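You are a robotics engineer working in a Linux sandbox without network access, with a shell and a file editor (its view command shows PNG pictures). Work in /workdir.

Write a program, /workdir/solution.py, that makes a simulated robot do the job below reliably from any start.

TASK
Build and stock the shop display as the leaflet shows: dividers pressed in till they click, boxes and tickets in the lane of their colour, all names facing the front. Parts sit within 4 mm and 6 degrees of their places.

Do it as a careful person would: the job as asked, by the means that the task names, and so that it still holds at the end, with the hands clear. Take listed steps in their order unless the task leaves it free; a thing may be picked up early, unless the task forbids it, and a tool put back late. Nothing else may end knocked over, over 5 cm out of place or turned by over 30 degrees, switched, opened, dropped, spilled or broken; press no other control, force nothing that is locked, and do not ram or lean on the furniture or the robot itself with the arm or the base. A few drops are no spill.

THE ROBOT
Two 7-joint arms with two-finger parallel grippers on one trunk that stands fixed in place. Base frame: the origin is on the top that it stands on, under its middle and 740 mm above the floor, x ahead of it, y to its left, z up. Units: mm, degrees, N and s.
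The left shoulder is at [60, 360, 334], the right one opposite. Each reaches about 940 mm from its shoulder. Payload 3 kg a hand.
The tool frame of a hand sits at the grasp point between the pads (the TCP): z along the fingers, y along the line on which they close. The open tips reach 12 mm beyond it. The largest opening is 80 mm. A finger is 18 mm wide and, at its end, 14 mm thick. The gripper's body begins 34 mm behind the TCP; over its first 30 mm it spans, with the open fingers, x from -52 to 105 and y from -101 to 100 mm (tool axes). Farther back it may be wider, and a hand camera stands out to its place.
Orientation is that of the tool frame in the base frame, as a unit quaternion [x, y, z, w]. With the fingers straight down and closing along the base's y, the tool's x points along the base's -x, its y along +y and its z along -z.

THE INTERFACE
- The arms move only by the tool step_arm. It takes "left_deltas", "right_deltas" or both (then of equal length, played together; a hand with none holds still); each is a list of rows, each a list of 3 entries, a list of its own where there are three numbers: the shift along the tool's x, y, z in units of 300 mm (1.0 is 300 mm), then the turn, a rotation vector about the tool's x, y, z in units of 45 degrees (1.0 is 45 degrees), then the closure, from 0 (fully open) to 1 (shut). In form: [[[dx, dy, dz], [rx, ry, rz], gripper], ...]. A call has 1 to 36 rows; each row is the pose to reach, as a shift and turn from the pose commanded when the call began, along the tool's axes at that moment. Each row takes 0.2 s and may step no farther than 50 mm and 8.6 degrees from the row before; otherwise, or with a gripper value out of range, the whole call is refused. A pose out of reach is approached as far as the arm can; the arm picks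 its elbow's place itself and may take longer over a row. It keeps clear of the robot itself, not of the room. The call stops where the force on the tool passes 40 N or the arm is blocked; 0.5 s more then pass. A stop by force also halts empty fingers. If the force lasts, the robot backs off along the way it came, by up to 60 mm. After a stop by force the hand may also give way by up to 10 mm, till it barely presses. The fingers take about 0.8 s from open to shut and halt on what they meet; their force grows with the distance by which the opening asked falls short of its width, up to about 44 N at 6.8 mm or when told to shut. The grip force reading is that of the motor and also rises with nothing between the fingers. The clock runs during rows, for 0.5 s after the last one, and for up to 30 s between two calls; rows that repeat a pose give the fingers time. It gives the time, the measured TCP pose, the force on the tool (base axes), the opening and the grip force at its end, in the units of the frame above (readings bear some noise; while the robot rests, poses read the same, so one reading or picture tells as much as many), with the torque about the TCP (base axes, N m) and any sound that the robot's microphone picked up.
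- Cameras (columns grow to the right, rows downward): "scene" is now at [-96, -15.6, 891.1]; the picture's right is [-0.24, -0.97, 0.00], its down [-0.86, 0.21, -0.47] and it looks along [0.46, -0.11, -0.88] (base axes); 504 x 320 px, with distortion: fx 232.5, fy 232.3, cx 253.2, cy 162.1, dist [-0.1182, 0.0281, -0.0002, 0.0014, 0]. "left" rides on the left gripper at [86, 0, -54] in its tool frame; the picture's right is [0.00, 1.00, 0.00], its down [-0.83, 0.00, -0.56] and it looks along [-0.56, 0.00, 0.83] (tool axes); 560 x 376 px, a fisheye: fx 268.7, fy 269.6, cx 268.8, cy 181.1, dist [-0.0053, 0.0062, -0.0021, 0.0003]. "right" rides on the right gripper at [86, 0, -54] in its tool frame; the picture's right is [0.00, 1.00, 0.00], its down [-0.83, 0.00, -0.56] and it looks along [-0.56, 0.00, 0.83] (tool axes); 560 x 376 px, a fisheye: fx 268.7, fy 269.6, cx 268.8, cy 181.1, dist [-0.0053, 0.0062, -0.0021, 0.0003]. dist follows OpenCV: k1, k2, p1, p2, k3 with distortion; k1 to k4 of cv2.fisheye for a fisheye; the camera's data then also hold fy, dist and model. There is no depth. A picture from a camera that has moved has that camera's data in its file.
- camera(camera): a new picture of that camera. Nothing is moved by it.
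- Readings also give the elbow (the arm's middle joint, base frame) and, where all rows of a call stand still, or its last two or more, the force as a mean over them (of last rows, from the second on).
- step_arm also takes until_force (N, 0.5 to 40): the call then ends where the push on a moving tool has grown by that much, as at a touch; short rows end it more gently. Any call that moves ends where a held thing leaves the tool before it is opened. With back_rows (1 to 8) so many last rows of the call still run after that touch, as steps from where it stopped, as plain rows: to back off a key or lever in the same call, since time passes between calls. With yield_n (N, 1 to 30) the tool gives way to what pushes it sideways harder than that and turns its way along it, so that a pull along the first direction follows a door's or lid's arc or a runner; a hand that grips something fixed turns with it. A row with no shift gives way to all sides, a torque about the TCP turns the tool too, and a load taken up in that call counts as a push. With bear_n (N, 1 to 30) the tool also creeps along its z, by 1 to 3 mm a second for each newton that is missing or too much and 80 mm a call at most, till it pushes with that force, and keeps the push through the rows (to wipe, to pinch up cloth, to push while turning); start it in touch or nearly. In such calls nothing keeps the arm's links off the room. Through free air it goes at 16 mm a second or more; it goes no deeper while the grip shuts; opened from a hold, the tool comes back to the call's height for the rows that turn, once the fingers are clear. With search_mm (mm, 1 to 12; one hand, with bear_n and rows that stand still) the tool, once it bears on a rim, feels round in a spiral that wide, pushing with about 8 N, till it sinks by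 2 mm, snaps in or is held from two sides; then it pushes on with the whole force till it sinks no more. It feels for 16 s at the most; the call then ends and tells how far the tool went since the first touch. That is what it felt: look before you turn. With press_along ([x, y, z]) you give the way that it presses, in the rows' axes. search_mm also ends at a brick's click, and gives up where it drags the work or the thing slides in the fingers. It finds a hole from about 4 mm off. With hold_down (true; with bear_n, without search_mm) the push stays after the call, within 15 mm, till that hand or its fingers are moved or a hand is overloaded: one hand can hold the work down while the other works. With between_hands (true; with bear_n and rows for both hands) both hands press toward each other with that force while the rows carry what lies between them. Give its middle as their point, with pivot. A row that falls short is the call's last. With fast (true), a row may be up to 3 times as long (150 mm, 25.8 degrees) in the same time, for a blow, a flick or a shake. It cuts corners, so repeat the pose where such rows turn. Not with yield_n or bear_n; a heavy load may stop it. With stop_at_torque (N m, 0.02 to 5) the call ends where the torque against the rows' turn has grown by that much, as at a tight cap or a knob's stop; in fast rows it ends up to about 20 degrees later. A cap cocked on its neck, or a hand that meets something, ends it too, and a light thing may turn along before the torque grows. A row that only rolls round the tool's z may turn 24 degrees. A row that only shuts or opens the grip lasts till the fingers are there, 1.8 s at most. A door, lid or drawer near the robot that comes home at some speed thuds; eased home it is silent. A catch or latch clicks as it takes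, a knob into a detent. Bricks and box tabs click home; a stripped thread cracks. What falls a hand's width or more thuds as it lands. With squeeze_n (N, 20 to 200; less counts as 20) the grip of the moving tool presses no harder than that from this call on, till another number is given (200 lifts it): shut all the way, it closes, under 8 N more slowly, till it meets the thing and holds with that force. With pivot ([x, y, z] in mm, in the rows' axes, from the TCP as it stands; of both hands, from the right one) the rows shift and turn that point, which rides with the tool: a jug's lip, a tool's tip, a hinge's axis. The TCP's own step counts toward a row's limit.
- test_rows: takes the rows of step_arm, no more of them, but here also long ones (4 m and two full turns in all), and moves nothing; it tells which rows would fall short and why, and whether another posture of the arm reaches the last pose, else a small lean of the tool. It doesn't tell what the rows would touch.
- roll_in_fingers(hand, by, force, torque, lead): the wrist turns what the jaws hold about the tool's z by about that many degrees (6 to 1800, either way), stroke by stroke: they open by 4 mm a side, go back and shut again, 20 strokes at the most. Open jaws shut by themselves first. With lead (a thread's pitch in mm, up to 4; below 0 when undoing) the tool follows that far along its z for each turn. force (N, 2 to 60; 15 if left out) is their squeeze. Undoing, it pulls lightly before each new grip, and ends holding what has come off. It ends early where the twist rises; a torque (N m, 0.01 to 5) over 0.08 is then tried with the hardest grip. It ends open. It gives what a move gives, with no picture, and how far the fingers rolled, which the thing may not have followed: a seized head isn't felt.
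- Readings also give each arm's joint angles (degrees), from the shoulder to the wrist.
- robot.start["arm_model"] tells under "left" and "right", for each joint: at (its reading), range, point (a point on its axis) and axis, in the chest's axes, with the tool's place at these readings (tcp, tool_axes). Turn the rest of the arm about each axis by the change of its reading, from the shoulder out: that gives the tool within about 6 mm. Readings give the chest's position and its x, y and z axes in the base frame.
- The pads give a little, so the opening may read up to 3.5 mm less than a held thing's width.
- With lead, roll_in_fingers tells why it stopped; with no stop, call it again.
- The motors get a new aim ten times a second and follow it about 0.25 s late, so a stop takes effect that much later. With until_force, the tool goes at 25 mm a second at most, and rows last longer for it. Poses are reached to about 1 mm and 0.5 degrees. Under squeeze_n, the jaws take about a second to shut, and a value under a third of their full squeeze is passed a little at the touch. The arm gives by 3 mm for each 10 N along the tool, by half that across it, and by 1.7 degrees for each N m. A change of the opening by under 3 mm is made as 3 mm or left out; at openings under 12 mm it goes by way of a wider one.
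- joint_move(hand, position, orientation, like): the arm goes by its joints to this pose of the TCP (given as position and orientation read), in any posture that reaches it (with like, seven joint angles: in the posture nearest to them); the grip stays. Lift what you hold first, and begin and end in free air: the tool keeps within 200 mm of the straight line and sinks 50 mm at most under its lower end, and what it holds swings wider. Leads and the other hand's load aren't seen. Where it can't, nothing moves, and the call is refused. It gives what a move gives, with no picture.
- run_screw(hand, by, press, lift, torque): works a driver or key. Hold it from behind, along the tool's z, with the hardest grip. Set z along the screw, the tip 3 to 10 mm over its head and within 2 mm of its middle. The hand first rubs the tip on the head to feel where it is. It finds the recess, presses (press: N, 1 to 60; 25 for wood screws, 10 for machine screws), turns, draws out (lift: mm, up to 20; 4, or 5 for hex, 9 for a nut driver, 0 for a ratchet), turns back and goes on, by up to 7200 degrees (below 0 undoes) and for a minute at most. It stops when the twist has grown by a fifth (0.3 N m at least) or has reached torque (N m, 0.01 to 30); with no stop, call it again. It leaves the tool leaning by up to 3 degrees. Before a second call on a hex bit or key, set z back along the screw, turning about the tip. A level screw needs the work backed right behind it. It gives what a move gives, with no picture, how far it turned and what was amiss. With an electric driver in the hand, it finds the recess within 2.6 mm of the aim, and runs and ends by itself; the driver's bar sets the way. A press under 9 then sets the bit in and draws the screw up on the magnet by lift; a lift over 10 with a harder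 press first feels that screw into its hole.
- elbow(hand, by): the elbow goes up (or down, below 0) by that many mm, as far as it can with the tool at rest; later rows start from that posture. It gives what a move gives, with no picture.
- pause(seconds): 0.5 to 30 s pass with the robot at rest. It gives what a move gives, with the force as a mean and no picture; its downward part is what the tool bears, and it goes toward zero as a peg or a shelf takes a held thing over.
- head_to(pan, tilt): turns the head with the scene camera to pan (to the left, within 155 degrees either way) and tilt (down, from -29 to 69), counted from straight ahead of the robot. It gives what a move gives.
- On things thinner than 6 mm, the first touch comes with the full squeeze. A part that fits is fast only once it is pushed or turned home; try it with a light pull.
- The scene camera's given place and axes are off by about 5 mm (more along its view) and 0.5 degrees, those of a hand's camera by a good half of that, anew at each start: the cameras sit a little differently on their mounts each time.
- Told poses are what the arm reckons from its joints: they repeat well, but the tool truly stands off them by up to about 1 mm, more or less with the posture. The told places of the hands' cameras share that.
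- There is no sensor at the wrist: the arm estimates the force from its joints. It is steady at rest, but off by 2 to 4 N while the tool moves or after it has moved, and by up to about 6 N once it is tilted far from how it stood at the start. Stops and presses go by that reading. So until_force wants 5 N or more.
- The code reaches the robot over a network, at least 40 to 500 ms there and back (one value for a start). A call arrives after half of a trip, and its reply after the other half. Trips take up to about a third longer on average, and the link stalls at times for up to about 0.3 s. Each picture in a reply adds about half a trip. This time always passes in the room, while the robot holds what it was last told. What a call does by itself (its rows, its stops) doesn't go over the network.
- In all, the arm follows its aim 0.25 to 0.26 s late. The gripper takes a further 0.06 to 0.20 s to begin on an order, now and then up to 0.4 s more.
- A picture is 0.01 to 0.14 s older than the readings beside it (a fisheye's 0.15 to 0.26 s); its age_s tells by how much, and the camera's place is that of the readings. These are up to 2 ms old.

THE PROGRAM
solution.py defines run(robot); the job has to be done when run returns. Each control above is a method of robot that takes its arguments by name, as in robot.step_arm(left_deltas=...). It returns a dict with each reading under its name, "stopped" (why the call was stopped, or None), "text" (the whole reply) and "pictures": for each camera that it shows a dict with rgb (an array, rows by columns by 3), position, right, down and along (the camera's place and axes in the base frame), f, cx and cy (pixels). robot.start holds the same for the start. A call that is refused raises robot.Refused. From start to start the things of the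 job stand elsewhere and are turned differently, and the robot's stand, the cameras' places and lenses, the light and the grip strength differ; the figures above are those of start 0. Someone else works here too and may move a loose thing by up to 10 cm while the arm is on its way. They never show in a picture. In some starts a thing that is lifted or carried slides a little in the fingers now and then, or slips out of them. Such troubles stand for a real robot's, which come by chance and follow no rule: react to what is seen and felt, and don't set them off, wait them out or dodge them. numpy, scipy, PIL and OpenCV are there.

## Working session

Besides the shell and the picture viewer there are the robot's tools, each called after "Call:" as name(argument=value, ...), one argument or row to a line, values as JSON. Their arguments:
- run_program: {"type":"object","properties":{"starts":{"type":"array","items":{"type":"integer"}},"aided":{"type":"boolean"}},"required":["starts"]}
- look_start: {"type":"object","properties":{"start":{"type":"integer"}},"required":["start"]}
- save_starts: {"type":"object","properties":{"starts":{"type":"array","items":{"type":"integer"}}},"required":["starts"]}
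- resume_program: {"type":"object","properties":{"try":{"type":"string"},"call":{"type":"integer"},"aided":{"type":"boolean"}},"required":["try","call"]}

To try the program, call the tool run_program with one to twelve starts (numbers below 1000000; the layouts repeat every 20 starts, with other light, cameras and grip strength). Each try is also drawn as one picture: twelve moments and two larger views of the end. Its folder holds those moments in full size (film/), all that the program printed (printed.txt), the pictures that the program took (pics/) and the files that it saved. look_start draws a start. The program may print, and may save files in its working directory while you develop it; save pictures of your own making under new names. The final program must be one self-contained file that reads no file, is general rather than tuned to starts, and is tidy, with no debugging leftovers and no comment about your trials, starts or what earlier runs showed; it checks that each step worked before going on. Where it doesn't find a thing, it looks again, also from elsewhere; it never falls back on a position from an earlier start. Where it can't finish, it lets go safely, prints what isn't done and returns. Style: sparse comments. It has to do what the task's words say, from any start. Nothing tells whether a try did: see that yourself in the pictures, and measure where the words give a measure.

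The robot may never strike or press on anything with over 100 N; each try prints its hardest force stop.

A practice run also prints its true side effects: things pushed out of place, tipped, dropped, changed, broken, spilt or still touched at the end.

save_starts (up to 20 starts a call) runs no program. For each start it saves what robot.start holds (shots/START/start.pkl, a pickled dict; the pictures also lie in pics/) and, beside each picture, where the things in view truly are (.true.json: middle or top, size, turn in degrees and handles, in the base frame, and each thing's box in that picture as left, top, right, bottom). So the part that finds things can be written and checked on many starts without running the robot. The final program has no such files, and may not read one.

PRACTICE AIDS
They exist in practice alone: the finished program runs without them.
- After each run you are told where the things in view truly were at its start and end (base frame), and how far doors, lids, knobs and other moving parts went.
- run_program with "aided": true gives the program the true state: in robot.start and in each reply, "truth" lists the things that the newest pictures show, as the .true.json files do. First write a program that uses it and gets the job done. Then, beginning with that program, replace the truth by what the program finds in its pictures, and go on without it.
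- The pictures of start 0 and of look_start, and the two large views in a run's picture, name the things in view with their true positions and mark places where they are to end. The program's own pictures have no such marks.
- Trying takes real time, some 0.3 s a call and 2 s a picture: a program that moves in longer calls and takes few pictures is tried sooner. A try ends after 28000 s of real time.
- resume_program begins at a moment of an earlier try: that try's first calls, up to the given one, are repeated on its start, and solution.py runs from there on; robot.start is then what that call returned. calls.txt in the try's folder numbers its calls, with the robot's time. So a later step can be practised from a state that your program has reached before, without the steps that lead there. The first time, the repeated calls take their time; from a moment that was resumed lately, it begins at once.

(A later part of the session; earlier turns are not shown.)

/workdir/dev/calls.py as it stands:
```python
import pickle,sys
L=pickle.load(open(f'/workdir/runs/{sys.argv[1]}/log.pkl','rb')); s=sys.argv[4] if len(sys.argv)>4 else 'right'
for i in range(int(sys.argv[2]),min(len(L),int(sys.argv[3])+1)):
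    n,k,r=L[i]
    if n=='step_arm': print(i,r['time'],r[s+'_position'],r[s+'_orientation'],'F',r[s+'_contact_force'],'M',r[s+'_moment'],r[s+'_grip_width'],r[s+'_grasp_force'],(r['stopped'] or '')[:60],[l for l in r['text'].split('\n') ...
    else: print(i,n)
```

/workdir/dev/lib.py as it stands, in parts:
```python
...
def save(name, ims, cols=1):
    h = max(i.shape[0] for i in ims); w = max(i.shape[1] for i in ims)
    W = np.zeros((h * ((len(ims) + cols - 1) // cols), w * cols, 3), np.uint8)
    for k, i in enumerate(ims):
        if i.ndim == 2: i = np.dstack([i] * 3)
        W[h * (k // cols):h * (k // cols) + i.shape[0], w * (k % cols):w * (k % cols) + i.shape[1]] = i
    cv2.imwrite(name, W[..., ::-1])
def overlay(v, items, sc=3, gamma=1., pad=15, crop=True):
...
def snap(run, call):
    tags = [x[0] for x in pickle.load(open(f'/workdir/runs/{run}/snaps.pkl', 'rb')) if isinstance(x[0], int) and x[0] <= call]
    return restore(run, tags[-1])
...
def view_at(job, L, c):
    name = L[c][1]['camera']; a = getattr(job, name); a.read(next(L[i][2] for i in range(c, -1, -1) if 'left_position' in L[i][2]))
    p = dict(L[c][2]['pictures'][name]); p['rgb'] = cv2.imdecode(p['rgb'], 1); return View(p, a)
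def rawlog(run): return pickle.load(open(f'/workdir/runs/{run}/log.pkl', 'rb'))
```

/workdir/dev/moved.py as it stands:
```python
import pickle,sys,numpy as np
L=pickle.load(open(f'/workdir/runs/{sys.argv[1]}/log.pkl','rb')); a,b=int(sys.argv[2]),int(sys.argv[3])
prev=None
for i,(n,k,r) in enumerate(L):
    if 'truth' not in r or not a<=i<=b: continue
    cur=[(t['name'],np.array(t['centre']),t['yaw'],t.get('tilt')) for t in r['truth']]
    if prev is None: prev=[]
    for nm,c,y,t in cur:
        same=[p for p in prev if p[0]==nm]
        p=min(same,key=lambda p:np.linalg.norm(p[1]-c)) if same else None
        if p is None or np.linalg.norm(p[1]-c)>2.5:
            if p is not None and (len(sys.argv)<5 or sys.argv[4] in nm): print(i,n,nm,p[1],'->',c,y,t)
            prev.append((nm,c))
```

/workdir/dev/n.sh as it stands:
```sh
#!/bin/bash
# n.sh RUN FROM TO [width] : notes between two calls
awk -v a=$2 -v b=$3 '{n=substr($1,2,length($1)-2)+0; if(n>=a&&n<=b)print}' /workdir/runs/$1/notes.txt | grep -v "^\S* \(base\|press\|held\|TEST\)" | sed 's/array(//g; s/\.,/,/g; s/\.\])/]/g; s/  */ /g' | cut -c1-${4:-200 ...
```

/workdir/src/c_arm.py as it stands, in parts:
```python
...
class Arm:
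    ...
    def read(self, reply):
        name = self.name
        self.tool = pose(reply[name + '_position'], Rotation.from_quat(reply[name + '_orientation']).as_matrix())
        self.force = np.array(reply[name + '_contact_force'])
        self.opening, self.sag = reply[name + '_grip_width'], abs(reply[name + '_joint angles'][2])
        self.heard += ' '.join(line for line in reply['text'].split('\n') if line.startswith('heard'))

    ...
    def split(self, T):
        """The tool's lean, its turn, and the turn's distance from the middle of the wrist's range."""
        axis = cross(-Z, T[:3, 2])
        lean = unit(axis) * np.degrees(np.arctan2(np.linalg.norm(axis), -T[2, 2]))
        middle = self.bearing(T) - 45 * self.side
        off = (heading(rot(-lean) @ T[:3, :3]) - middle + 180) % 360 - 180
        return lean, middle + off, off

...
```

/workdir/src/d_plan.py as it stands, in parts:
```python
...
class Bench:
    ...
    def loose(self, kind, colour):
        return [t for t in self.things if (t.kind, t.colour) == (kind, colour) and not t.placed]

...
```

View /workdir/runs/033_start80/film.png

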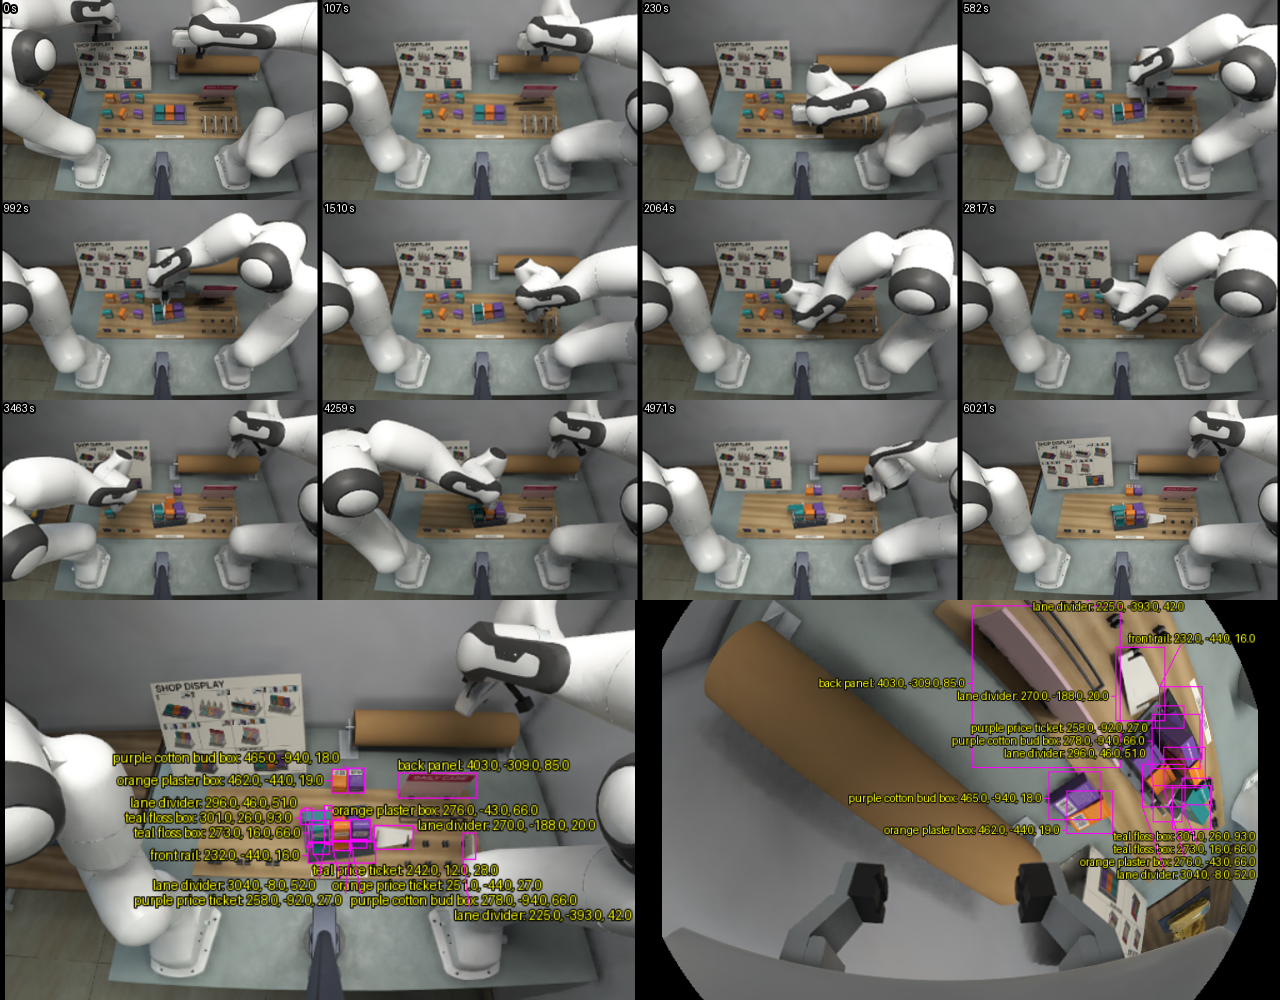

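```bash
cd /workdir && cat dev/slides.py; cat > dev/holds.py <<'E'
import sys,re,glob
import numpy as np
rows=[]
for f in sorted(glob.glob(f'/workdir/runs/{sys.argv[1]}*/notes.txt')):
    L=open(f).read().split('\n')
    for a,b in zip(L,L[1:]):
        if '] held ' in a and '] hold ' in b:
            m=re.search(r'<err \[(.*?)\] yaw (\S+) tilt (\S+)>',a)
            if not m: continue
            err=np.array(m.group(1).split(),float)
            t=re.findall(r'\((\[.*?\]), (\[.*?\]), ([\d.]+), (-?\d+)\)',b)
            if len(t)<2: continue
            s,sl=[(np.array(eval(x[0])),eval(x[1]),float(x[2]),int(x[3])) for x in t]
            kind=a.split(' <')[0].split()[-1]
            use=sl if sl[2]>0.5 and sl[3]>1.3*s[3]+5 else s
            acc=use[2]>0.5 and (kind in('rail','panel') or np.linalg.norm(use[0])>4)
            if (acc and np.linalg.norm(use[0])>3) or np.linalg.norm(err)>3.5:
                print(f.split('/')[-2],a.split()[0],kind,'err',err,m.group(2),m.group(3),'|',s,'|',sl,'ACC' if acc else '')
            rows.append((kind,np.linalg.norm(err)))
for k in set(r[0] for r in rows):
    e=[r[1] for r in rows if r[0]==k]; print(k,len(e),np.percentile(e,[50,90,100]).round(1))
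E
python dev/holds.py 033 | sed 's/array//g; s/\.0,/,/g; s/\.0\]/]/g; s/  */ /g' | awk '!/start80 \[[0-9]{3,4}\]/ && !/start87 \[[0-9]{4}\]/' | cut -c1-220 | head -50
```

```text
import glob,re,numpy as np
for f in sorted(glob.glob('/workdir/runs/0[123]*/notes.txt')):
    n=0;ev=[];first=False;kind="?"
    for l in open(f):
        w=l.split()
        if len(w)>1 and w[1]=='grasp': n+=1; first=True; kind=[k for k in ('box','ticket','divider','rail','panel') if k in l][0]
        m=re.search(r'held .*<err \[(.*?)\] yaw (\S+) tilt (\d+)',l)
        if m and first:
            first=False; e=np.array(m[1].split(),float)
            if abs(e[2])>2.5 or np.abs(e[:2]).max()>3: ev.append(f'{n}:{kind}:slide{e.round().astype(int).tolist()}t{m[3]}')
        if 'STOP' in l and 'left the tool' in l: ev.append(f'{n}:{kind}:OUT')
    if n>3: print(f.split('/')[-2],n,' '.join(ev))
033_start71 [154] rail err [ 0.8 -0.4 0. ] -0 1 | (([0.1, 0.2, 0.5]), [0, -0, -0], 0.45, 8) | (([ 1.7, 1.3, -5.1]), [-0, -2, 0], 0.67, 18) ACC
033_start71 [192] rail err [ 0.2 -1.6 -3.4] -0 1 | (([-0. , -2.5, -0.2]), [-2, 0, -0], 0.71, 50) | (([-0.1, -2.8, -0.7]), [-1, 0, -0], 0.72, 55) ACC
033_start71 [197] rail err [ 0.3 -4.2 -3.6] -1 2 | (([-0.2, -0.8, -0.2]), [-1, 0, 0], 0.66, 46) | (([-0.2, -0.8, -0.3]), [-1, 0, 0], 0.67, 46) ACC
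033_start71 [203] rail err [-0.9 -4.3 -3.5] -0 1 | (([ 0.4, -2.8, 0.4]), [-2, 0, 0], 0.68, 45) | (([ 0.4, -2.7, 1. ]), [-3, 0, 0], 0.69, 45) ACC
033_start71 [209] rail err [ 0.3 -7. -3.5] -0 2 | (([-0.1, -0. , 0.2]), [-1, 0, -0], 0.63, 32) | (([-0. , 0.1, 0.9]), [-2, -0, -0], 0.66, 38) ACC
033_start71 [215] rail err [-0.4 -5.9 -3.5] -0 1 | (([-0. , 1. , -0.1]), [-2, -0, -0], 0.64, 29) | (([ 0. , -1.8, 0.4]), [-4, -0, 0], 0.65, 34) ACC
033_start71 [220] rail err [ 0.1 -4.9 -3.3] -1 3 | (([ 0. , -1.2, 0.2]), [-1, -0, -0], 0.7, 37) | (([-0.2, -2.8, -4.1]), [-6, 1, -0], 0.72, 45) ACC
033_start71 [225] rail err [-0. -5.6 -3.7] -0 1 | (([ 0.1, -2. , -0.1]), [-2, 0, 0], 0.68, 45) | (([-0.1, -5.7, -4.6]), [-7, 0, 0], 0.59, 26) ACC
033_start71 [230] rail err [-0.5 -7.1 -3.7] -0 1 | (([ 0.1, -2.3, 0.6]), [-2, 0, -0], 0.64, 30) | (([ 0.5, -2.1, 6. ]), [-2, -0, 0], 0.66, 38) ACC
033_start71 [235] rail err [ 0.1 -8.6 -3.3] -0 2 | (([-0. , -0.9, 0.8]), [-3, 0, -0], 0.6, 21) | (([ 0.8, 3.5, -9.8]), [3, -1, 0], 0.51, 30) ACC
033_start71 [240] rail err [-0.4 -8.9 -2.9] -1 3 | (([ 0.2, -3. , 0. ]), [-2, 0, 0], 0.63, 29) | (([-0. , -5.4, -2.7]), [-5, 0, 0], 0.59, 22) ACC
033_start71 [245] rail err [ 0.3 -12.2 -3.5] -0 4 | (([-0.3, -0.4, 0.3]), [-0, 0, -0], 0.61, 22) | (([-0.3, -3.6, 8.3]), [-4, -0, -0], 0.59, 22) ACC
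033_start71 [250] rail err [ -0.1 -12. -3. ] -0 4 | (([ 0.2, 1.2, -0. ]), [-0, 0, -0], 0.61, 24) | (([ 0.1, -5.8, 8.7]), [-1, 0, -0], 0.58, 17) ACC
033_start71 [255] rail err [ 0.3 -10.9 -2.7] -0 3 | (([-0.4, -0.2, 0.2]), [-1, 0, -0], 0.64, 29) | (([-0.5, -2.3, -0.6]), [-2, 0, -0], 0.63, 26) ACC
033_start76 [180] rail err [-7. 2.6 2.1] 180 1 | (([-0.6, -1.3, 0.6]), [-1, 0, -0], 0.57, 18) | (([-0.6, -1.3, 1.2]), [-1, 0, -0], 0.6, 26) ACC
033_start76 [185] rail err [-6.8 1.3 2.4] 180 0 | (([ 0.3, -1.1, -0.1]), [0, 0, -0], 0.62, 35) | (([ 0.4, -1.1, 0.7]), [0, 0, -0], 0.6, 27) ACC
033_start76 [190] rail err [-7.2 0.6 1.8] -180 0 | (([-0.1, -1.7, 0.5]), [-1, 0, -0], 0.57, 33) | (([-0.1, -1.4, 1.9]), [-2, 0, -0], 0.56, 38) ACC
033_start76 [195] rail err [-7.3 -1.5 2.8] 180 0 | (([-0.1, -0.1, 0.8]), [-0, 0, 0], 0.61, 30) | (([0. , 0.1, 2.4]), [-1, 0, 0], 0.59, 32) ACC
033_start76 [200] rail err [-7.7 -1.2 3.5] 180 0 | (([ 0.5, -1.6, -0. ]), [-1, -0, 0], 0.6, 37) | (([ 0.6, -1.6, 1.2]), [-1, 0, 0], 0.57, 33) ACC
033_start76 [204] rail err [-6.3 -2.5 3.2] 179 2 | (([-0.2, -0.4, 0.5]), [-1, 0, 0], 0.59, 41) | (([-0.2, -0.9, 2.3]), [1, 0, 0], 0.58, 34) ACC
033_start76 [208] rail err [-6.7 -3.8 4.1] 180 2 | (([-0.2, 0.2, 0. ]), [-0, 0, 0], 0.59, 42) | (([-0.5, 0.9, -4.6]), [-3, 0, 0], 0.64, 51) ACC
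033_start76 [212] rail err [-7.3 -3. 3.2] 180 2 | (([ 0.1, -0.9, 0.2]), [-1, 0, 0], 0.57, 38) | (([ 0.1, -0.9, 0.5]), [-1, 0, 0], 0.58, 40) ACC
033_start76 [216] rail err [-7.3 -3.9 4.1] -180 3 | (([0.5, 0.1, 1. ]), [1, -0, -0], 0.57, 39) | (([ 0. , 0.2, -12.7]), [2, -2, -0], 0.62, 38) ACC
033_start76 [220] rail err [-6.9 -4.2 4.6] 180 3 | (([-0.3, 0.3, 0.8]), [-1, -0, 0], 0.48, 25) | (([-0.4, 0.1, 4.1]), [-0, -0, 0], 0.64, 50) ACC
033_start80 [95] divider err [-3.1 0.3 18.3] -0 4 | (([ 1.8, -0.1, -1.9]), [-0, -2, 0], 0.59, 15) | (([ 0.9, -0.2, -9.8]), [0, -3, 0], 0.74, 27) ACC
033_start81 [159] rail err [-0.5 -0.9 0.3] 0 0 | (([-0.7, 2.6, -1.9]), [1, -0, -0], 0.73, 65) | (([-0.8, 4.1, -4.5]), [-1, 1, -0], 0.76, 77) ACC
033_start81 [350] ticket err [-0.6 0.3 -0.5] 0 0 | (([-1. , 0.2, 2.2]), [0, 3, 0], 0.56, 26) | (([ -5.1, 0.5, -17.1]), [-0, 6, 0], 0.64, 41) ACC
033_start81 [357] ticket err [ -2. 0.8 -18.4] 0 13 | (([-3.7, 1.3, 1.1]), [1, 3, 0], 0.68, 43) | (([-4.2, 1.3, 1.5]), [1, 3, 0], 0.78, 53) ACC
033_start82 [328] box err [ 0.4 -1.2 20.8] -0 1 | (([-0.4, 0. , 0.5]), [1, 0, 0], 0.42, 3) | (([ -0.5, -0.2, -20.2]), [-1, -0, 0], 0.79, 50) ACC
033_start82 [524] ticket err [-1.4 -0.6 0.1] -0 8 | (([4.4, 0.3, 1.2]), [0, -5, 0], 0.79, 46) | (([ -4.6, 0.1, -15.4]), [0, 6, 0], 0.86, 58) ACC
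033_start82 [579] ticket err [ 0.7 -0.4 4.2] -0 1 | (([ 0.5, -0. , -0.2]), [0, 0, -0], 0.62, 27) | (([ 2.1, -0. , -15.4]), [-0, -3, -0], 0.92, 46) ACC
033_start83 [211] rail err [ 0.3 -2.8 0. ] -0 1 | (([ 0.1, -0.3, 0.1]), [-1, -0, 0], 0.65, 56) | (([ -1. , 3.9, -12.3]), [7, 1, -1], 0.63, 81) ACC
033_start84 [141] divider err [-1.1 -0.3 0.8] 0 0 | (([0.1, 0.9, 0.5]), [0, 0, -0], 0.83, 34) | (([-0.1, 0.8, -4.3]), [-0, 2, -0], 0.77, 52) ACC
033_start84 [258] rail err [ 0.4 2. -0.9] -0 0 | (([-0.4, -1.6, -0.4]), [0, -0, -0], 0.74, 79) | (([-0.5, -0.6, -3.2]), [-1, -1, -0], 0.82, 125) ACC
033_start84 [418] ticket err [-1.6 0.5 0.3] -0 1 | (([-2.2, 0.2, -3.4]), [0, 1, 0], 0.71, 40) | (([-1.8, 0.2, -3.6]), [-0, 1, 0], 0.7, 40) ACC
033_start84 [479] ticket err [-0.9 -0. -0.5] -0 1 | (([-3.8, -0.1, -2.5]), [0, 1, -0], 0.58, 29) | (([ -7.4, -0.3, -17. ]), [-0, 10, -0], 0.69, 42) ACC
033_start87 [199] rail err [-1.1 2. -3.1] -0 1 | (([ 0. , -1.3, 0.8]), [0, -0, 0], 0.84, 84) | (([-0. , -0.8, -2.8]), [-2, 0, 0], 0.85, 87) ACC
033_start87 [398] panel err [ 0.1 0.7 -0.1] -0 0 | (([-0.6, -0.5, -0.1]), [-0, -0, -0], 0.92, 39) | (([-2.1, -0.6, -3. ]), [-0, 1, -0], 0.95, 84) ACC
033_start87 [403] panel err [-2.5 0. -2.6] -0 1 | (([-0.2, 0.2, 1.3]), [0, 0, 0], 0.92, 87) | (([-0.3, 0.2, 3.1]), [0, 0, 0], 0.92, 88) ACC
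033_start87 [413] panel err [-2.4 0.6 -0.7] -1 1 | (([ 0.1, -0.5, 0.4]), [-0, 0, -0], 0.91, 38) | (([-0. , -3.1, -3.2]), [-2, 0, -0], 0.8, 73) ACC
033_start87 [418] panel err [-1.7 -1. -3.6] -0 1 | (([-0.2, 0.5, 1.6]), [0, 0, 0], 0.93, 92) | (([-0.3, 0.6, 2.9]), [0, 0, 0], 0.93, 92) ACC
033_start87 [439] panel err [-2.1 0.6 -0.6] -0 1 | (([ 0.2, -1.3, -0.2]), [-1, -0, -0], 0.87, 38) | (([ -0. , 0.8, -15.2]), [1, 0, -0], 0.65, 55) ACC
033_start87 [444] panel err [ -2. 0.1 -16.7] -0 1 | (([ 0. , -0.9, -0.3]), [-1, -0, -0], 0.52, 12) | (([ 0. , -1. , 14.4]), [-2, -0, 0], 0.91, 88) ACC
033_start87 [459] panel err [-2. -1. -1.8] -0 2 | (([ 0.1, -0.9, -0.2]), [-1, -0, -0], 0.79, 32) | (([-0. , -2.2, -2.8]), [-2, 0, -0], 0.86, 72) ACC
033_start87 [464] panel err [-2.2 -1.1 -4.1] -0 2 | (([ 0. , -1.1, 1.1]), [-1, -0, 0], 0.78, 66) | (([ 0. , -1.8, -4.8]), [-2, 0, 0], 0.69, 49) ACC
033_start87 [469] panel err [-2.9 0.4 -2.6] -1 1 | (([ 0.3, -1.7, 0.3]), [-1, -0, 0], 0.8, 30) | (([1.8, 0.7, 2.7]), [0, -1, 0], 0.93, 43) ACC
033_start87 [478] panel err [-2. 0.3 -3.5] 0 3 | (([-1.5, 1.7, 1.9]), [1, 1, -0], 0.82, 65) | (([-1.5, -6. , -5.5]), [-5, 1, -0], 0.76, 49) ACC
033_start87 [505] panel err [ 0.1 3.2 -0.4] -0 1 | (([-2.6, 0.8, 0.1]), [0, 2, 0], 0.51, 13) | (([-3.1, 5.1, -5.1]), [4, 2, 0], 0.73, 38) ACC
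033_start87 [510] panel err [-3.5 7.5 -6. ] -0 4 | (([-0.4, -0.9, 0.2]), [-0, 0, 0], 0.81, 47) | (([-1. , -5.6, 6.6]), [-2, 0, -1], 0.79, 61) ACC
033_start87 [515] panel err [-3.6 4.4 -5.2] 0 2 | (([0.3, 2.4, 0.7]), [2, -0, 0], 0.89, 62) | (([-0.1, -1.2, 3.8]), [-0, -0, -0], 0.89, 66) ACC
```

```bash
cd /workdir && python dev/slides.py | cut -c1-220 | awk 'NF>2'; echo; python dev/slides.py | awk '{s+=$2} END {print s, NR}'; cat dev/lib.py | head -80
```

```text
026_start40 19 14:ticket:slide[1, 0, 4]t1
027_start41 16 14:box:slide[0, 0, 14]t0
027_start46 15 7:box:OUT
027_start48 21 13:box:slide[1, 0, 19]t0
027_start56 21 7:rail:slide[0, 0, 3]t2 17:ticket:OUT
030_start61 16 7:rail:slide[-1, 2, -4]t2 15:ticket:slide[0, 0, 4]t8
030_start64 25 25:ticket:slide[-5, 0, 0]t11
030_start65 26 2:divider:slide[0, 0, 4]t0 4:divider:slide[-1, 0, 3]t0 8:box:OUT 9:box:OUT 16:panel:OUT 19:ticket:OUT 26:ticket:slide[1, 0, 3]t70
033_start76 23 6:rail:slide[-7, 3, 2]t1 15:box:OUT 21:ticket:OUT
033_start80 56 2:divider:slide[-3, 0, 18]t4 2:divider:OUT 14:divider:slide[3, 0, 1]t0 21:divider:OUT 22:rail:slide[0, 2, 6]t4 31:box:OUT 47:panel:slide[0, -10, 2]t0 49:panel:slide[0, -4, 2]t0 52:ticket:OUT 55:ticket:slid
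033_start82 17 8:box:OUT 9:box:slide[0, -1, 21]t1 17:ticket:slide[1, 0, 4]t1
033_start83 18 15:ticket:OUT
033_start87 33 15:panel:slide[0, 3, 0]t1 18:panel:slide[0, -13, 0]t0 21:ticket:slide[13, 0, -8]t54 33:ticket:slide[3, 0, -15]t121

513 24
import glob, pickle, sys, time
import numpy as np, cv2
for _f in sorted(glob.glob('/workdir/src/[a-y]_*.py')):
    exec(compile(open(_f).read(), _f, 'exec'), globals())
np.set_printoptions(precision=2, suppress=True, linewidth=160)
def loadlog(d):
    L = pickle.load(open(d + '/log.pkl', 'rb'))
    for n, k, r in L[1:]:
        for p in r['pictures'].values(): p['rgb'] = cv2.imdecode(p['rgb'], 1)
    return L
class FakeRobot:
    Refused = RuntimeError
    def __init__(s, L): s.start = L[0][2]
def views_of(L, arms=None):
    arms = arms or {n: Arm(FakeRobot(L), n) for n in ('left', 'right')}
    out = {'left': [], 'right': [], 'scene': []}
    for i, (n, k, r) in enumerate(L[1:], 1):
        if 'left_position' in r:
            for a in arms.values(): a.read(r)
        if n == 'camera':
            c = k['camera']; v = View(r['pictures'][c], arms.get(c)); v.call = i; out[c].append(v)
    return arms, out
KIND = {'rail': 'rail', 'panel': 'panel', 'box': 'box', 'ticket': 'ticket', 'divider': 'divider'}
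def truths(r):
    out = []
    for t in r['truth']:
        k = t['name'].split()[-1]
        if k not in KIND: continue
        S = dict(rail=RAIL, panel=PANEL, box=BOX, ticket=TICKET, divider=DIVIDER)[k]
        R = rot(Z * (t['yaw'] + 90))
        out.append((k, t['name'].split()[0] if k in ('box', 'ticket') else k, S, pose(np.array(t['centre']) - R @ S.middle, R), t))
    return out
def true_base(r):
    t = [t for t in r['truth'] if t['name'] == 'teal price ticket'][0]['centre']
    return pose((t[0] + 100, t[1] - 260, 9.))
def save(name, ims, cols=1):
    h = max(i.shape[0] for i in ims); w = max(i.shape[1] for i in ims)
    W = np.zeros((h * ((len(ims) + cols - 1) // cols), w * cols, 3), np.uint8)
    for k, i in enumerate(ims):
        if i.ndim == 2: i = np.dstack([i] * 3)
        W[h * (k // cols):h * (k // cols) + i.shape[0], w * (k % cols):w * (k % cols) + i.shape[1]] = i
    cv2.imwrite(name, W[..., ::-1])
def overlay(v, items, sc=3, gamma=1., pad=15, crop=True):
    im = cv2.resize((255 * (v.rgb / 255.) ** gamma).astype(np.uint8), None, fx=sc, fy=sc, interpolation=cv2.INTER_CUBIC)
    Q = []
    for S, T in items:
        eye = carry(inv(T), v.camera()[:3, 3]); k = ~S.hides(eye, S.at)
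        q = np.round((v.project(carry(T, S.at[k])) + .5) * sc - .5).astype(int)
        q = q[(q[:, 0] >= 0) & (q[:, 1] >= 0) & (q[:, 0] < im.shape[1]) & (q[:, 1] < im.shape[0])]
        im[q[:, 1], q[:, 0]] = (255, 255, 0); Q.append(q)
    Q = np.concatenate(Q)
    if crop and len(Q):
        lo = np.maximum(Q.min(0) - pad * sc, 0); hi = Q.max(0) + pad * sc; im = im[lo[1]:hi[1], lo[0]:hi[0]]
    return np.ascontiguousarray(im[::-1, ::-1] if v.arm else im)
SURVEYS = sorted(glob.glob('/workdir/runs/008_*') + glob.glob('/workdir/runs/009_*'))
def note(*a): print(*a)
def truth(t): return ''
def restore(run, k):
    src = open('/workdir/src/zz_dev.py').read(); a = src.index('def _restore'); g = dict(globals(), _pickle=pickle)
    exec(src[a:src.index('_install, _ready')], g)
    L = [pickle.load(open(f'/workdir/runs/{run}/log.pkl', 'rb'))[0]]
    if 'arm_model' not in L[0][2]: L = [(0, 0, pickle.load(open('/workdir/shots/0/start.pkl', 'rb')))]
    job = Job(FakeRobot(L)); g['_restore'](job, [x for x in pickle.load(open(f'/workdir/runs/{run}/snaps.pkl', 'rb')) if x[0] == k][0][2])
    return job
from types import SimpleNamespace
def cases(who, runs=None):
    for f in sorted(glob.glob('/workdir/dev/data/*.pkl')):
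        run = f.split('/')[-1][:-4]
        if runs and not any(r in run for r in runs): continue
        L = pickle.load(open(f'/workdir/runs/{run}/log.pkl', 'rb'))
        for c in pickle.load(open(f, 'rb')):
            if c['who'] != who: continue
            mk = lambda t: Thing(t[0], t[1], t[2], FRAMED_RAIL if t[3] else None)
            def view(call, st):
                p = dict(L[call][2]['pictures'][st['name']]); p['rgb'] = cv2.imdecode(p['rgb'], 1); return View(p, SimpleNamespace(**st))
            th = mk(c['thing']); tr = [x for x in L[c['views'][-1][0]][2].get('truth', []) if x['name'].endswith(th.kind)]
            tr = min(tr, key=lambda x: np.linalg.norm(th.middle - x['centre'])) if tr else None
            yield SimpleNamespace(run=run, call=c['call'], thing=th, others=[mk(o) for o in c['others']], hold=c['hold'], truth=tr,
                                  get=lambda c=c, view=view: [view(*v) for v in c['views']])
STEPS = [s for st in STAGES for s in st]
```

```bash
cd /workdir && dev/n.sh 033_start76 55 64 420 | grep stock; grep -n "rail" runs/033_start76/notes.txt | grep -v "hold\|held\|lower\|STEP" | sed 's/array(//g; s/\.,/,/g; s/\.\])/]/g; s/  */ /g' | cut -c1-330 | tail -n +2 | head -20; dev/n.sh 033_start76 176 300 170 | grep -v "hold\|lower"
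```

```text
[63] stock [('panel', [ 460, -311, 85], 0, 0.83, 0.47), ('divider', [ 282, -394, 42], 0, 0.81, 0.85), ('divider', [ 282, -282, 42], 0, 0.77, 0.82), ('divider', [ 282, -225, 42], -1, 0.76, 0.8), ('divider', [ 282, -338, 42], 0, 0.73, 1.23), ('rail', [ 366, -290, 24], -5, 0.71, 0.21)]
42:[153] front rail 0.21157412134472642 0.07839264972774485 [ 5.25 -0.33 179.89] <err [ 4.6 -1.9 -0.3] yaw 180 tilt 0>
47:[168] plan [('rail', 'right', [0.0, -9.0, 36.0], 4, [310.0, -40.0, 17.0])] 1
48:[172] pick rail right [ 0. -9. 36.5] [ 9. 15. -95.] moved [ 0.24 -1.27 0.04] [-0.15 -1.8 0.07] 0.52 548 <err [ 4.9 -3.2 -0.3] yaw -180 tilt 0>
49:[175] grasp rail right 4 3.0 [-0.9 -0.2 0.1] <err [ 7.9 -4.2 -0.3] yaw -180 tilt 3>
94:[239] stock [('purple box', [338, 130, 45], -8, 0.78, 0.39), ('rail', [249, -40, 35], -5, 0.71, 1.0)]
96:[241] plan [('rail', 'right', [0.0, -9.0, 36.0], 4, [310.0, -40.0, 17.0])] 2
97:[244] pick rail right [ 0. -9. 36.5] [-0. 0. 85.] moved [-0.21 -0.89 0.05] [ 0.02 0.16 -0.09] 0.55 254 <err [-7. -3.5 8.7] yaw -180 tilt 0>
98:[247] grasp rail right 4 2.7 [ 0.5 -0.2 0.2] <err [-7. -3.5 8.7] yaw -180 tilt 1>
101:[262] stock [('rail', [256, -37, 24], 175, 0.7, 0.56)]
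103:[274] plan [('rail', 'right', [0.0, 9.0, 36.0], 4, [327.0, -160.0, 8.0])] 29
104:[277] pick rail right [ 0. 9. 36.5] [-1. -1. 85.] moved [0.17 0.21 0.12] [0.02 0.19 0.07] 0.52 204 <err [ 0.3 -0. -1.5] yaw 0 tilt 0>
105:[280] grasp rail right 4 3.0 [-0.5 -1. 0.8] <err [ 0.3 -0. -1.5] yaw 0 tilt 1>
110:[301] front rail 0.0 0.27644478252459037 [ 0.9 -0.15 0.17] <err [-0.6 -0.3 -0.5] yaw 0 tilt 0>
111:[308] plan [('rail', 'left', [0.0, 9.0, 36.0], 4, [310.0, -40.0, 17.0])] 11
112:[311] pick rail left [ 0. 9. 36.5] [1. 0. 0.] moved [1.27 1.22 0.1 ] [ 0.09 -0. -0.26] 0.71 232 <err [ 0.7 0.9 -0.4] yaw -0 tilt 0>
113:[314] grasp rail left 4 3.0 [-1.3 1.5 0.3] <err [ 0.7 -0.1 -0.4] yaw -0 tilt 1>
118:[323] confirm rail [-0.67 2.13 -0.01] [ 0. -0.09 -1.15] 0.6 203 <err [ 0.2 0.8 -0.5] yaw -0 tilt 0> <err [ 0.9 -1.3 -0.5] yaw 1 tilt 0>
[221] TROUBLE the right arm fell short
[239] stock [('purple box', [338, 130, 45], -8, 0.78, 0.39), ('rail', [249, -40, 35], -5, 0.71, 1.0)]
[239] STEP ('rail', 'rail', (-42, 0, 9)) 3
[241] plan [('rail', 'right', [0.0, -9.0, 36.0], 4, [310.0, -40.0, 17.0])] 2
[244] pick rail right [ 0. -9. 36.5] [-0. 0. 85.] moved [-0.21 -0.89 0.05] [ 0.02 0.16 -0.09] 0.55 254 <err [-7. -3.5 8.7] yaw -180 tilt 0>
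[247] grasp rail right 4 2.7 [ 0.5 -0.2 0.2] <err [-7. -3.5 8.7] yaw -180 tilt 1>
[248] STOP stopped in row 2 (right hand): the force on the tool passed its limit at 40 N (the readings are from after the stop); the commanded pose is now the measured on
[248] TROUBLE stopped in row 2 (right hand): the force on the tool passed its limit at 40 N (the readings are from after the stop)
[262] stock [('rail', [256, -37, 24], 175, 0.7, 0.56)]
[262] STEP ('rail', 'rail', (-42, 0, 9)) 4
[274] plan [('rail', 'right', [0.0, 9.0, 36.0], 4, [327.0, -160.0, 8.0])] 29
[277] pick rail right [ 0. 9. 36.5] [-1. -1. 85.] moved [0.17 0.21 0.12] [0.02 0.19 0.07] 0.52 204 <err [ 0.3 -0. -1.5] yaw 0 tilt 0>
[280] grasp rail right 4 3.0 [-0.5 -1. 0.8] <err [ 0.3 -0. -1.5] yaw 0 tilt 1>
[289] STEP ('rail', 'rail', (-42, 0, 9)) 5
```

```bash
cd /workdir && dev/n.sh 033_start76 560 760 250; echo; dev/n.sh 033_start82 60 260 250 | grep -i "rail"
```

```text
[561] lower ticket True 0.6 [-1. -0.9 -0.4] 
[563] STEP ('ticket', 'purple', (-45.7, -54.0, 13)) 2
[565] WIDE [303.1, -467.0, 524.1] [-40.2, 59.5, 114.7, 137.0, -52.1, 82.6, -64.2]
[578] front purple ticket 0.0 0.9228590814667694 [ 0.02 -0.14 -0.3 ] <err [0.2 0.8 0. ] yaw -0 tilt 0>
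[585] plan [('purple ticket', 'right', [-6.0, 0.0, 43.0], 40, [307.0, -94.0, 29.0])] 10
[591] pick purple ticket right [-5.6 0. 43.28] [-31. 0. 177.] moved [-0.87 -0.86 -0.07] [0.01 0.01 0.31] 0.91 54 <err [-0.7 -0.1 -0. ] yaw 0 tilt 0>
[594] grasp purple ticket right 40 39.1 [-0.5 -0.7 -0.5] <err [-0.7 -0.1 -0. ] yaw 0 tilt 0>
[597] STOP stopped in row 9 (right hand): the held thing left the tool; the commanded pose is now the measured one
[597] TROUBLE stopped in row 9 (right hand): the held thing left the tool
[616] stock [('purple ticket', [257, 125, 23], -95, 0.97, 0.01)]
[616] STEP ('ticket', 'purple', (-45.7, -54.0, 13)) 3
[628] front purple ticket 0.006052426436573474 0.020658926935850915 [ 4.33 -0.03 -89.84] <err [-0.5 1.8 -2.1] yaw 180 tilt 90>
[638] plan [('purple ticket', 'right', [12.0, 0.0, 19.0], 38, [390.0, 134.0, 253.0]), ('purple ticket', 'left', [-4.0, 0.0, 44.0], 40, [307.0, -94.0, 29.0])] 14
[641] pick purple ticket right [12.5 0. 19. ] [ 5. -2. -95.] moved [-0.17 -1.7 1.59] [-1.31 3.65 0.34] 0.92 106 <err [-0.6 0.1 -0.5] yaw -180 tilt 90>
[644] grasp purple ticket right 38 36.9 [-0.2 -0.9 0.5] <err [ 0.4 0.1 -0.5] yaw -180 tilt 90>
[653] pass purple ticket left [-4.4 0. 43.64] [-0.37 -1.69 0.78] [-0.85 0.02 -0.08] 0.83 82 <err [-0.3 -2.6 0.4] yaw -180 tilt 141> <err [ 0.1 -0.9 -0.4] yaw -180 tilt 141>
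[656] grasp purple ticket left 40 39.5 [-2. 2.8 0.4] <err [-0.3 -2.6 0.4] yaw -180 tilt 141>
[663] hold purple ticket ([-3.1, 0.9, -0.5], [0.0, 3.0, 0.0], 0.92, 37) ([-3.3, 1.0, -0.4], [0.0, 3.0, 0.0], 0.94, 39)
[667] lower ticket False 0.3 [-3. 1.2 0.3] 
[674] confirm purple ticket [1.94 2.33 0.06] [-0.02 0.04 -2.55] 0.6 71 <err [ 4.6 0. -0.4] yaw 178 tilt 178> <err [ 2.7 -2.3 -0.5] yaw -179 tilt 178>
[689] confirm purple ticket [-2.57 3.06 0.14] [-0.03 -0.04 -0.87] 0.59 175 <err [ 0.1 0.8 -0.4] yaw -180 tilt 178> <err [ 2.7 -2.3 -0.5] yaw -179 tilt 178>
[689] TROUBLE the purple ticket does not sit right
[700] stock [('purple ticket', [304, -91, 41], -1, 0.97, 1.0)]
[700] STEP ('ticket', 'purple', (-45.7, -54.0, 13)) 4
[700] TROUBLE no hand can get at it
[712] stock [('purple ticket', [304, -91, 41], -1, 0.97, 1.0)]
[712] STEP ('ticket', 'purple', (-45.7, -54.0, 13)) 5
[712] TROUBLE no hand can get at it
[727] stock [('purple ticket', [304, -91, 41], -1, 0.97, 1.0)]
[727] STEP ('ticket', 'purple', (-45.7, -54.0, 13)) 6
[727] TROUBLE no hand can get at it
[739] stock [('purple ticket', [304, -91, 41], -1, 0.97, 1.0)]
[739] GAVE UP 5 too many attempts with the purple ticket failed

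[63] stock [('panel', [ 411, -311, 84], 0, 0.68, 0.44), ('divider', [ 233, -393, 44], 0, 0.83, 0.95), ('divider', [ 233, -281, 43], 0, 0.76, 0.9), ('divider', [ 233, -225, 43], 0, 0.75, 0.59), ('divider', [ 233, -337, 44], 0, 0.74, 0.81), ('rail', [4
[140] STEP ('rail', 'rail', (-42, 0, 9)) 1
[149] plan [('rail', 'left', [0.0, -9.0, 36.0], 4, [278.0, -190.0, 9.0])] 18
[152] pick rail left [ 0. -9. 36.5] [ -0. 0. -78.] moved [ 4.59 0.53 -0.01] [-0.02 0.11 0.18] 0.06 255 <err [-37. 58. 21.4] yaw -177 tilt 90>
[162] TROUBLE the rail is not where it was
[178] stock [('rail', [ 498, -134, 5], 9, 0.83, 0.71)]
[178] STEP ('rail', 'rail', (-42, 0, 9)) 2
[190] stock [('rail', [ 498, -134, 5], 9, 0.83, 0.71)]
[190] STEP ('rail', 'rail', (-42, 0, 9)) 3
[202] stock [('rail', [ 498, -134, 5], 9, 0.83, 0.71)]
[202] STEP ('rail', 'rail', (-42, 0, 9)) 4
[214] stock [('rail', [ 498, -134, 5], 9, 0.83, 0.71)]
[214] GAVE UP 1 too many attempts with the rail failed
```

```bash
cd /workdir && dev/n.sh 033_start82 60 64 900 | grep stock; python dev/moved.py 033_start82 0 220 rail; cat dev/see.py; sed -n 80,200p dev/lib.py; python dev/calls.py 033_start82 0 66 | grep -i camera
```

```text
[63] stock [('panel', [ 411, -311, 84], 0, 0.68, 0.44), ('divider', [ 233, -393, 44], 0, 0.83, 0.95), ('divider', [ 233, -281, 43], 0, 0.76, 0.9), ('divider', [ 233, -225, 43], 0, 0.75, 0.59), ('divider', [ 233, -337, 44], 0, 0.74, 0.81), ('rail', [456, -76, 26], -168, 0.64, 0.46)]
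151 step_arm front rail [466. -70.  11.] -> [ 492. -120.    5.] -81.0 90
152 camera front rail [ 492. -120.    5.] -> [ 498. -133.    5.] -81.0 90
import sys; sys.path.insert(0,'/workdir/dev')
from plansim import *
def see(run,call,kind,colour=None,n=3,sc=2,pad=30):
    job=snap(run,call); b=job.bench; L=loadlog(f'/workdir/runs/{run}')
    arms,V=views_of(L[:call+1])
    for a,j in zip(arms.values(),job.arms): a.mount_error=j.mount_error; a.wood=j.wood
    views=sorted(V['left']+V['right'],key=lambda v:v.call)[-n:]
    ts=b.loose(kind,colour or kind)
    for t in ts: print(run,str(t),t.middle.round(1),'z-axis',t.pose[:3,2],'x-axis',t.pose[:3,0],'h',np.round(t.heights,1),round(t.quality,2),round(t.plain,2))
    print('  truth',[(x['centre'],x['yaw'],x['tilt']) for x in L[views[-1].call][2].get('truth',[]) if kind in x['name'] and (colour or kind) in x['name']])
    return job,ts,views,[overlay(v,[(t.shape,t.pose) for t in ts],sc,pad=pad) for v in views]
STEPS = [s for st in STAGES for s in st]
def snap(run, call):
    tags = [x[0] for x in pickle.load(open(f'/workdir/runs/{run}/snaps.pkl', 'rb')) if isinstance(x[0], int) and x[0] <= call]
    return restore(run, tags[-1])
def blockers(b, shape, T, without=()):
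    out = []
    for t in b.fixed + b.furniture + b.holders + b.others(*without):
        d = min(t.distance(carry(T, shape.at)).min(), shape.distance(carry(inv(T) @ t.pose, t.shape.at)).min())
        if d < 3: out.append(f'{t}:{d:.0f}')
    z = carry(T, shape.at)[:, 2].min()
    return out + [f'table:{z:.0f}'] * bool(z < 2)
def why(job, t, only=lambda g: True):
    for n, g in enumerate(GRIPS[t.kind]):
        tool = t.pose @ g.pose
        if abs(tool[2, 1]) < .75 and tool[2, 2] < -.25 and only(g):
            print(n, g.pose[:3, 3].round(), 'w', g.width, 'lean', round(angle(tool[:3, 2], -Z)), ''.join(a.name[0] for a in job.arms if a.reaches(tool)), blockers(job.bench, hand(g.width + 10), tool, [t]))
def view_at(job, L, c):
    name = L[c][1]['camera']; a = getattr(job, name); a.read(next(L[i][2] for i in range(c, -1, -1) if 'left_position' in L[i][2]))
    p = dict(L[c][2]['pictures'][name]); p['rgb'] = cv2.imdecode(p['rgb'], 1); return View(p, a)
def rawlog(run): return pickle.load(open(f'/workdir/runs/{run}/log.pkl', 'rb'))
5 camera
9 camera
12 camera
15 camera
21 camera
24 camera
28 camera
31 camera
39 camera
42 camera
45 camera
51 camera
54 camera
57 camera
63 camera
```

```bash
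cd /workdir && cat > /tmp/v.py <<'E'
import sys; sys.path.insert(0,'/workdir/dev')
from lib import *
run='033_start82'; L=rawlog(run); job=snap(run,63)
r=job.bench.loose('rail','rail')[0]
ims=[overlay(view_at(job,L,c),[(r.shape,r.pose)],1,crop=False) for c in (39,51,63,152,172,178)]
save('/tmp/a.png',ims,3)
print([c for c in range(162,180) if L[c][0]=='camera'])
E
sed -i 's/(39,51,63,152,172,178)/[39,51,63,152]+[c for c in range(162,180) if L[c][0]=="camera"][-2:]/' /tmp/v.py; python /tmp/v.py
```

```text
[162, 172, 175, 178]
```

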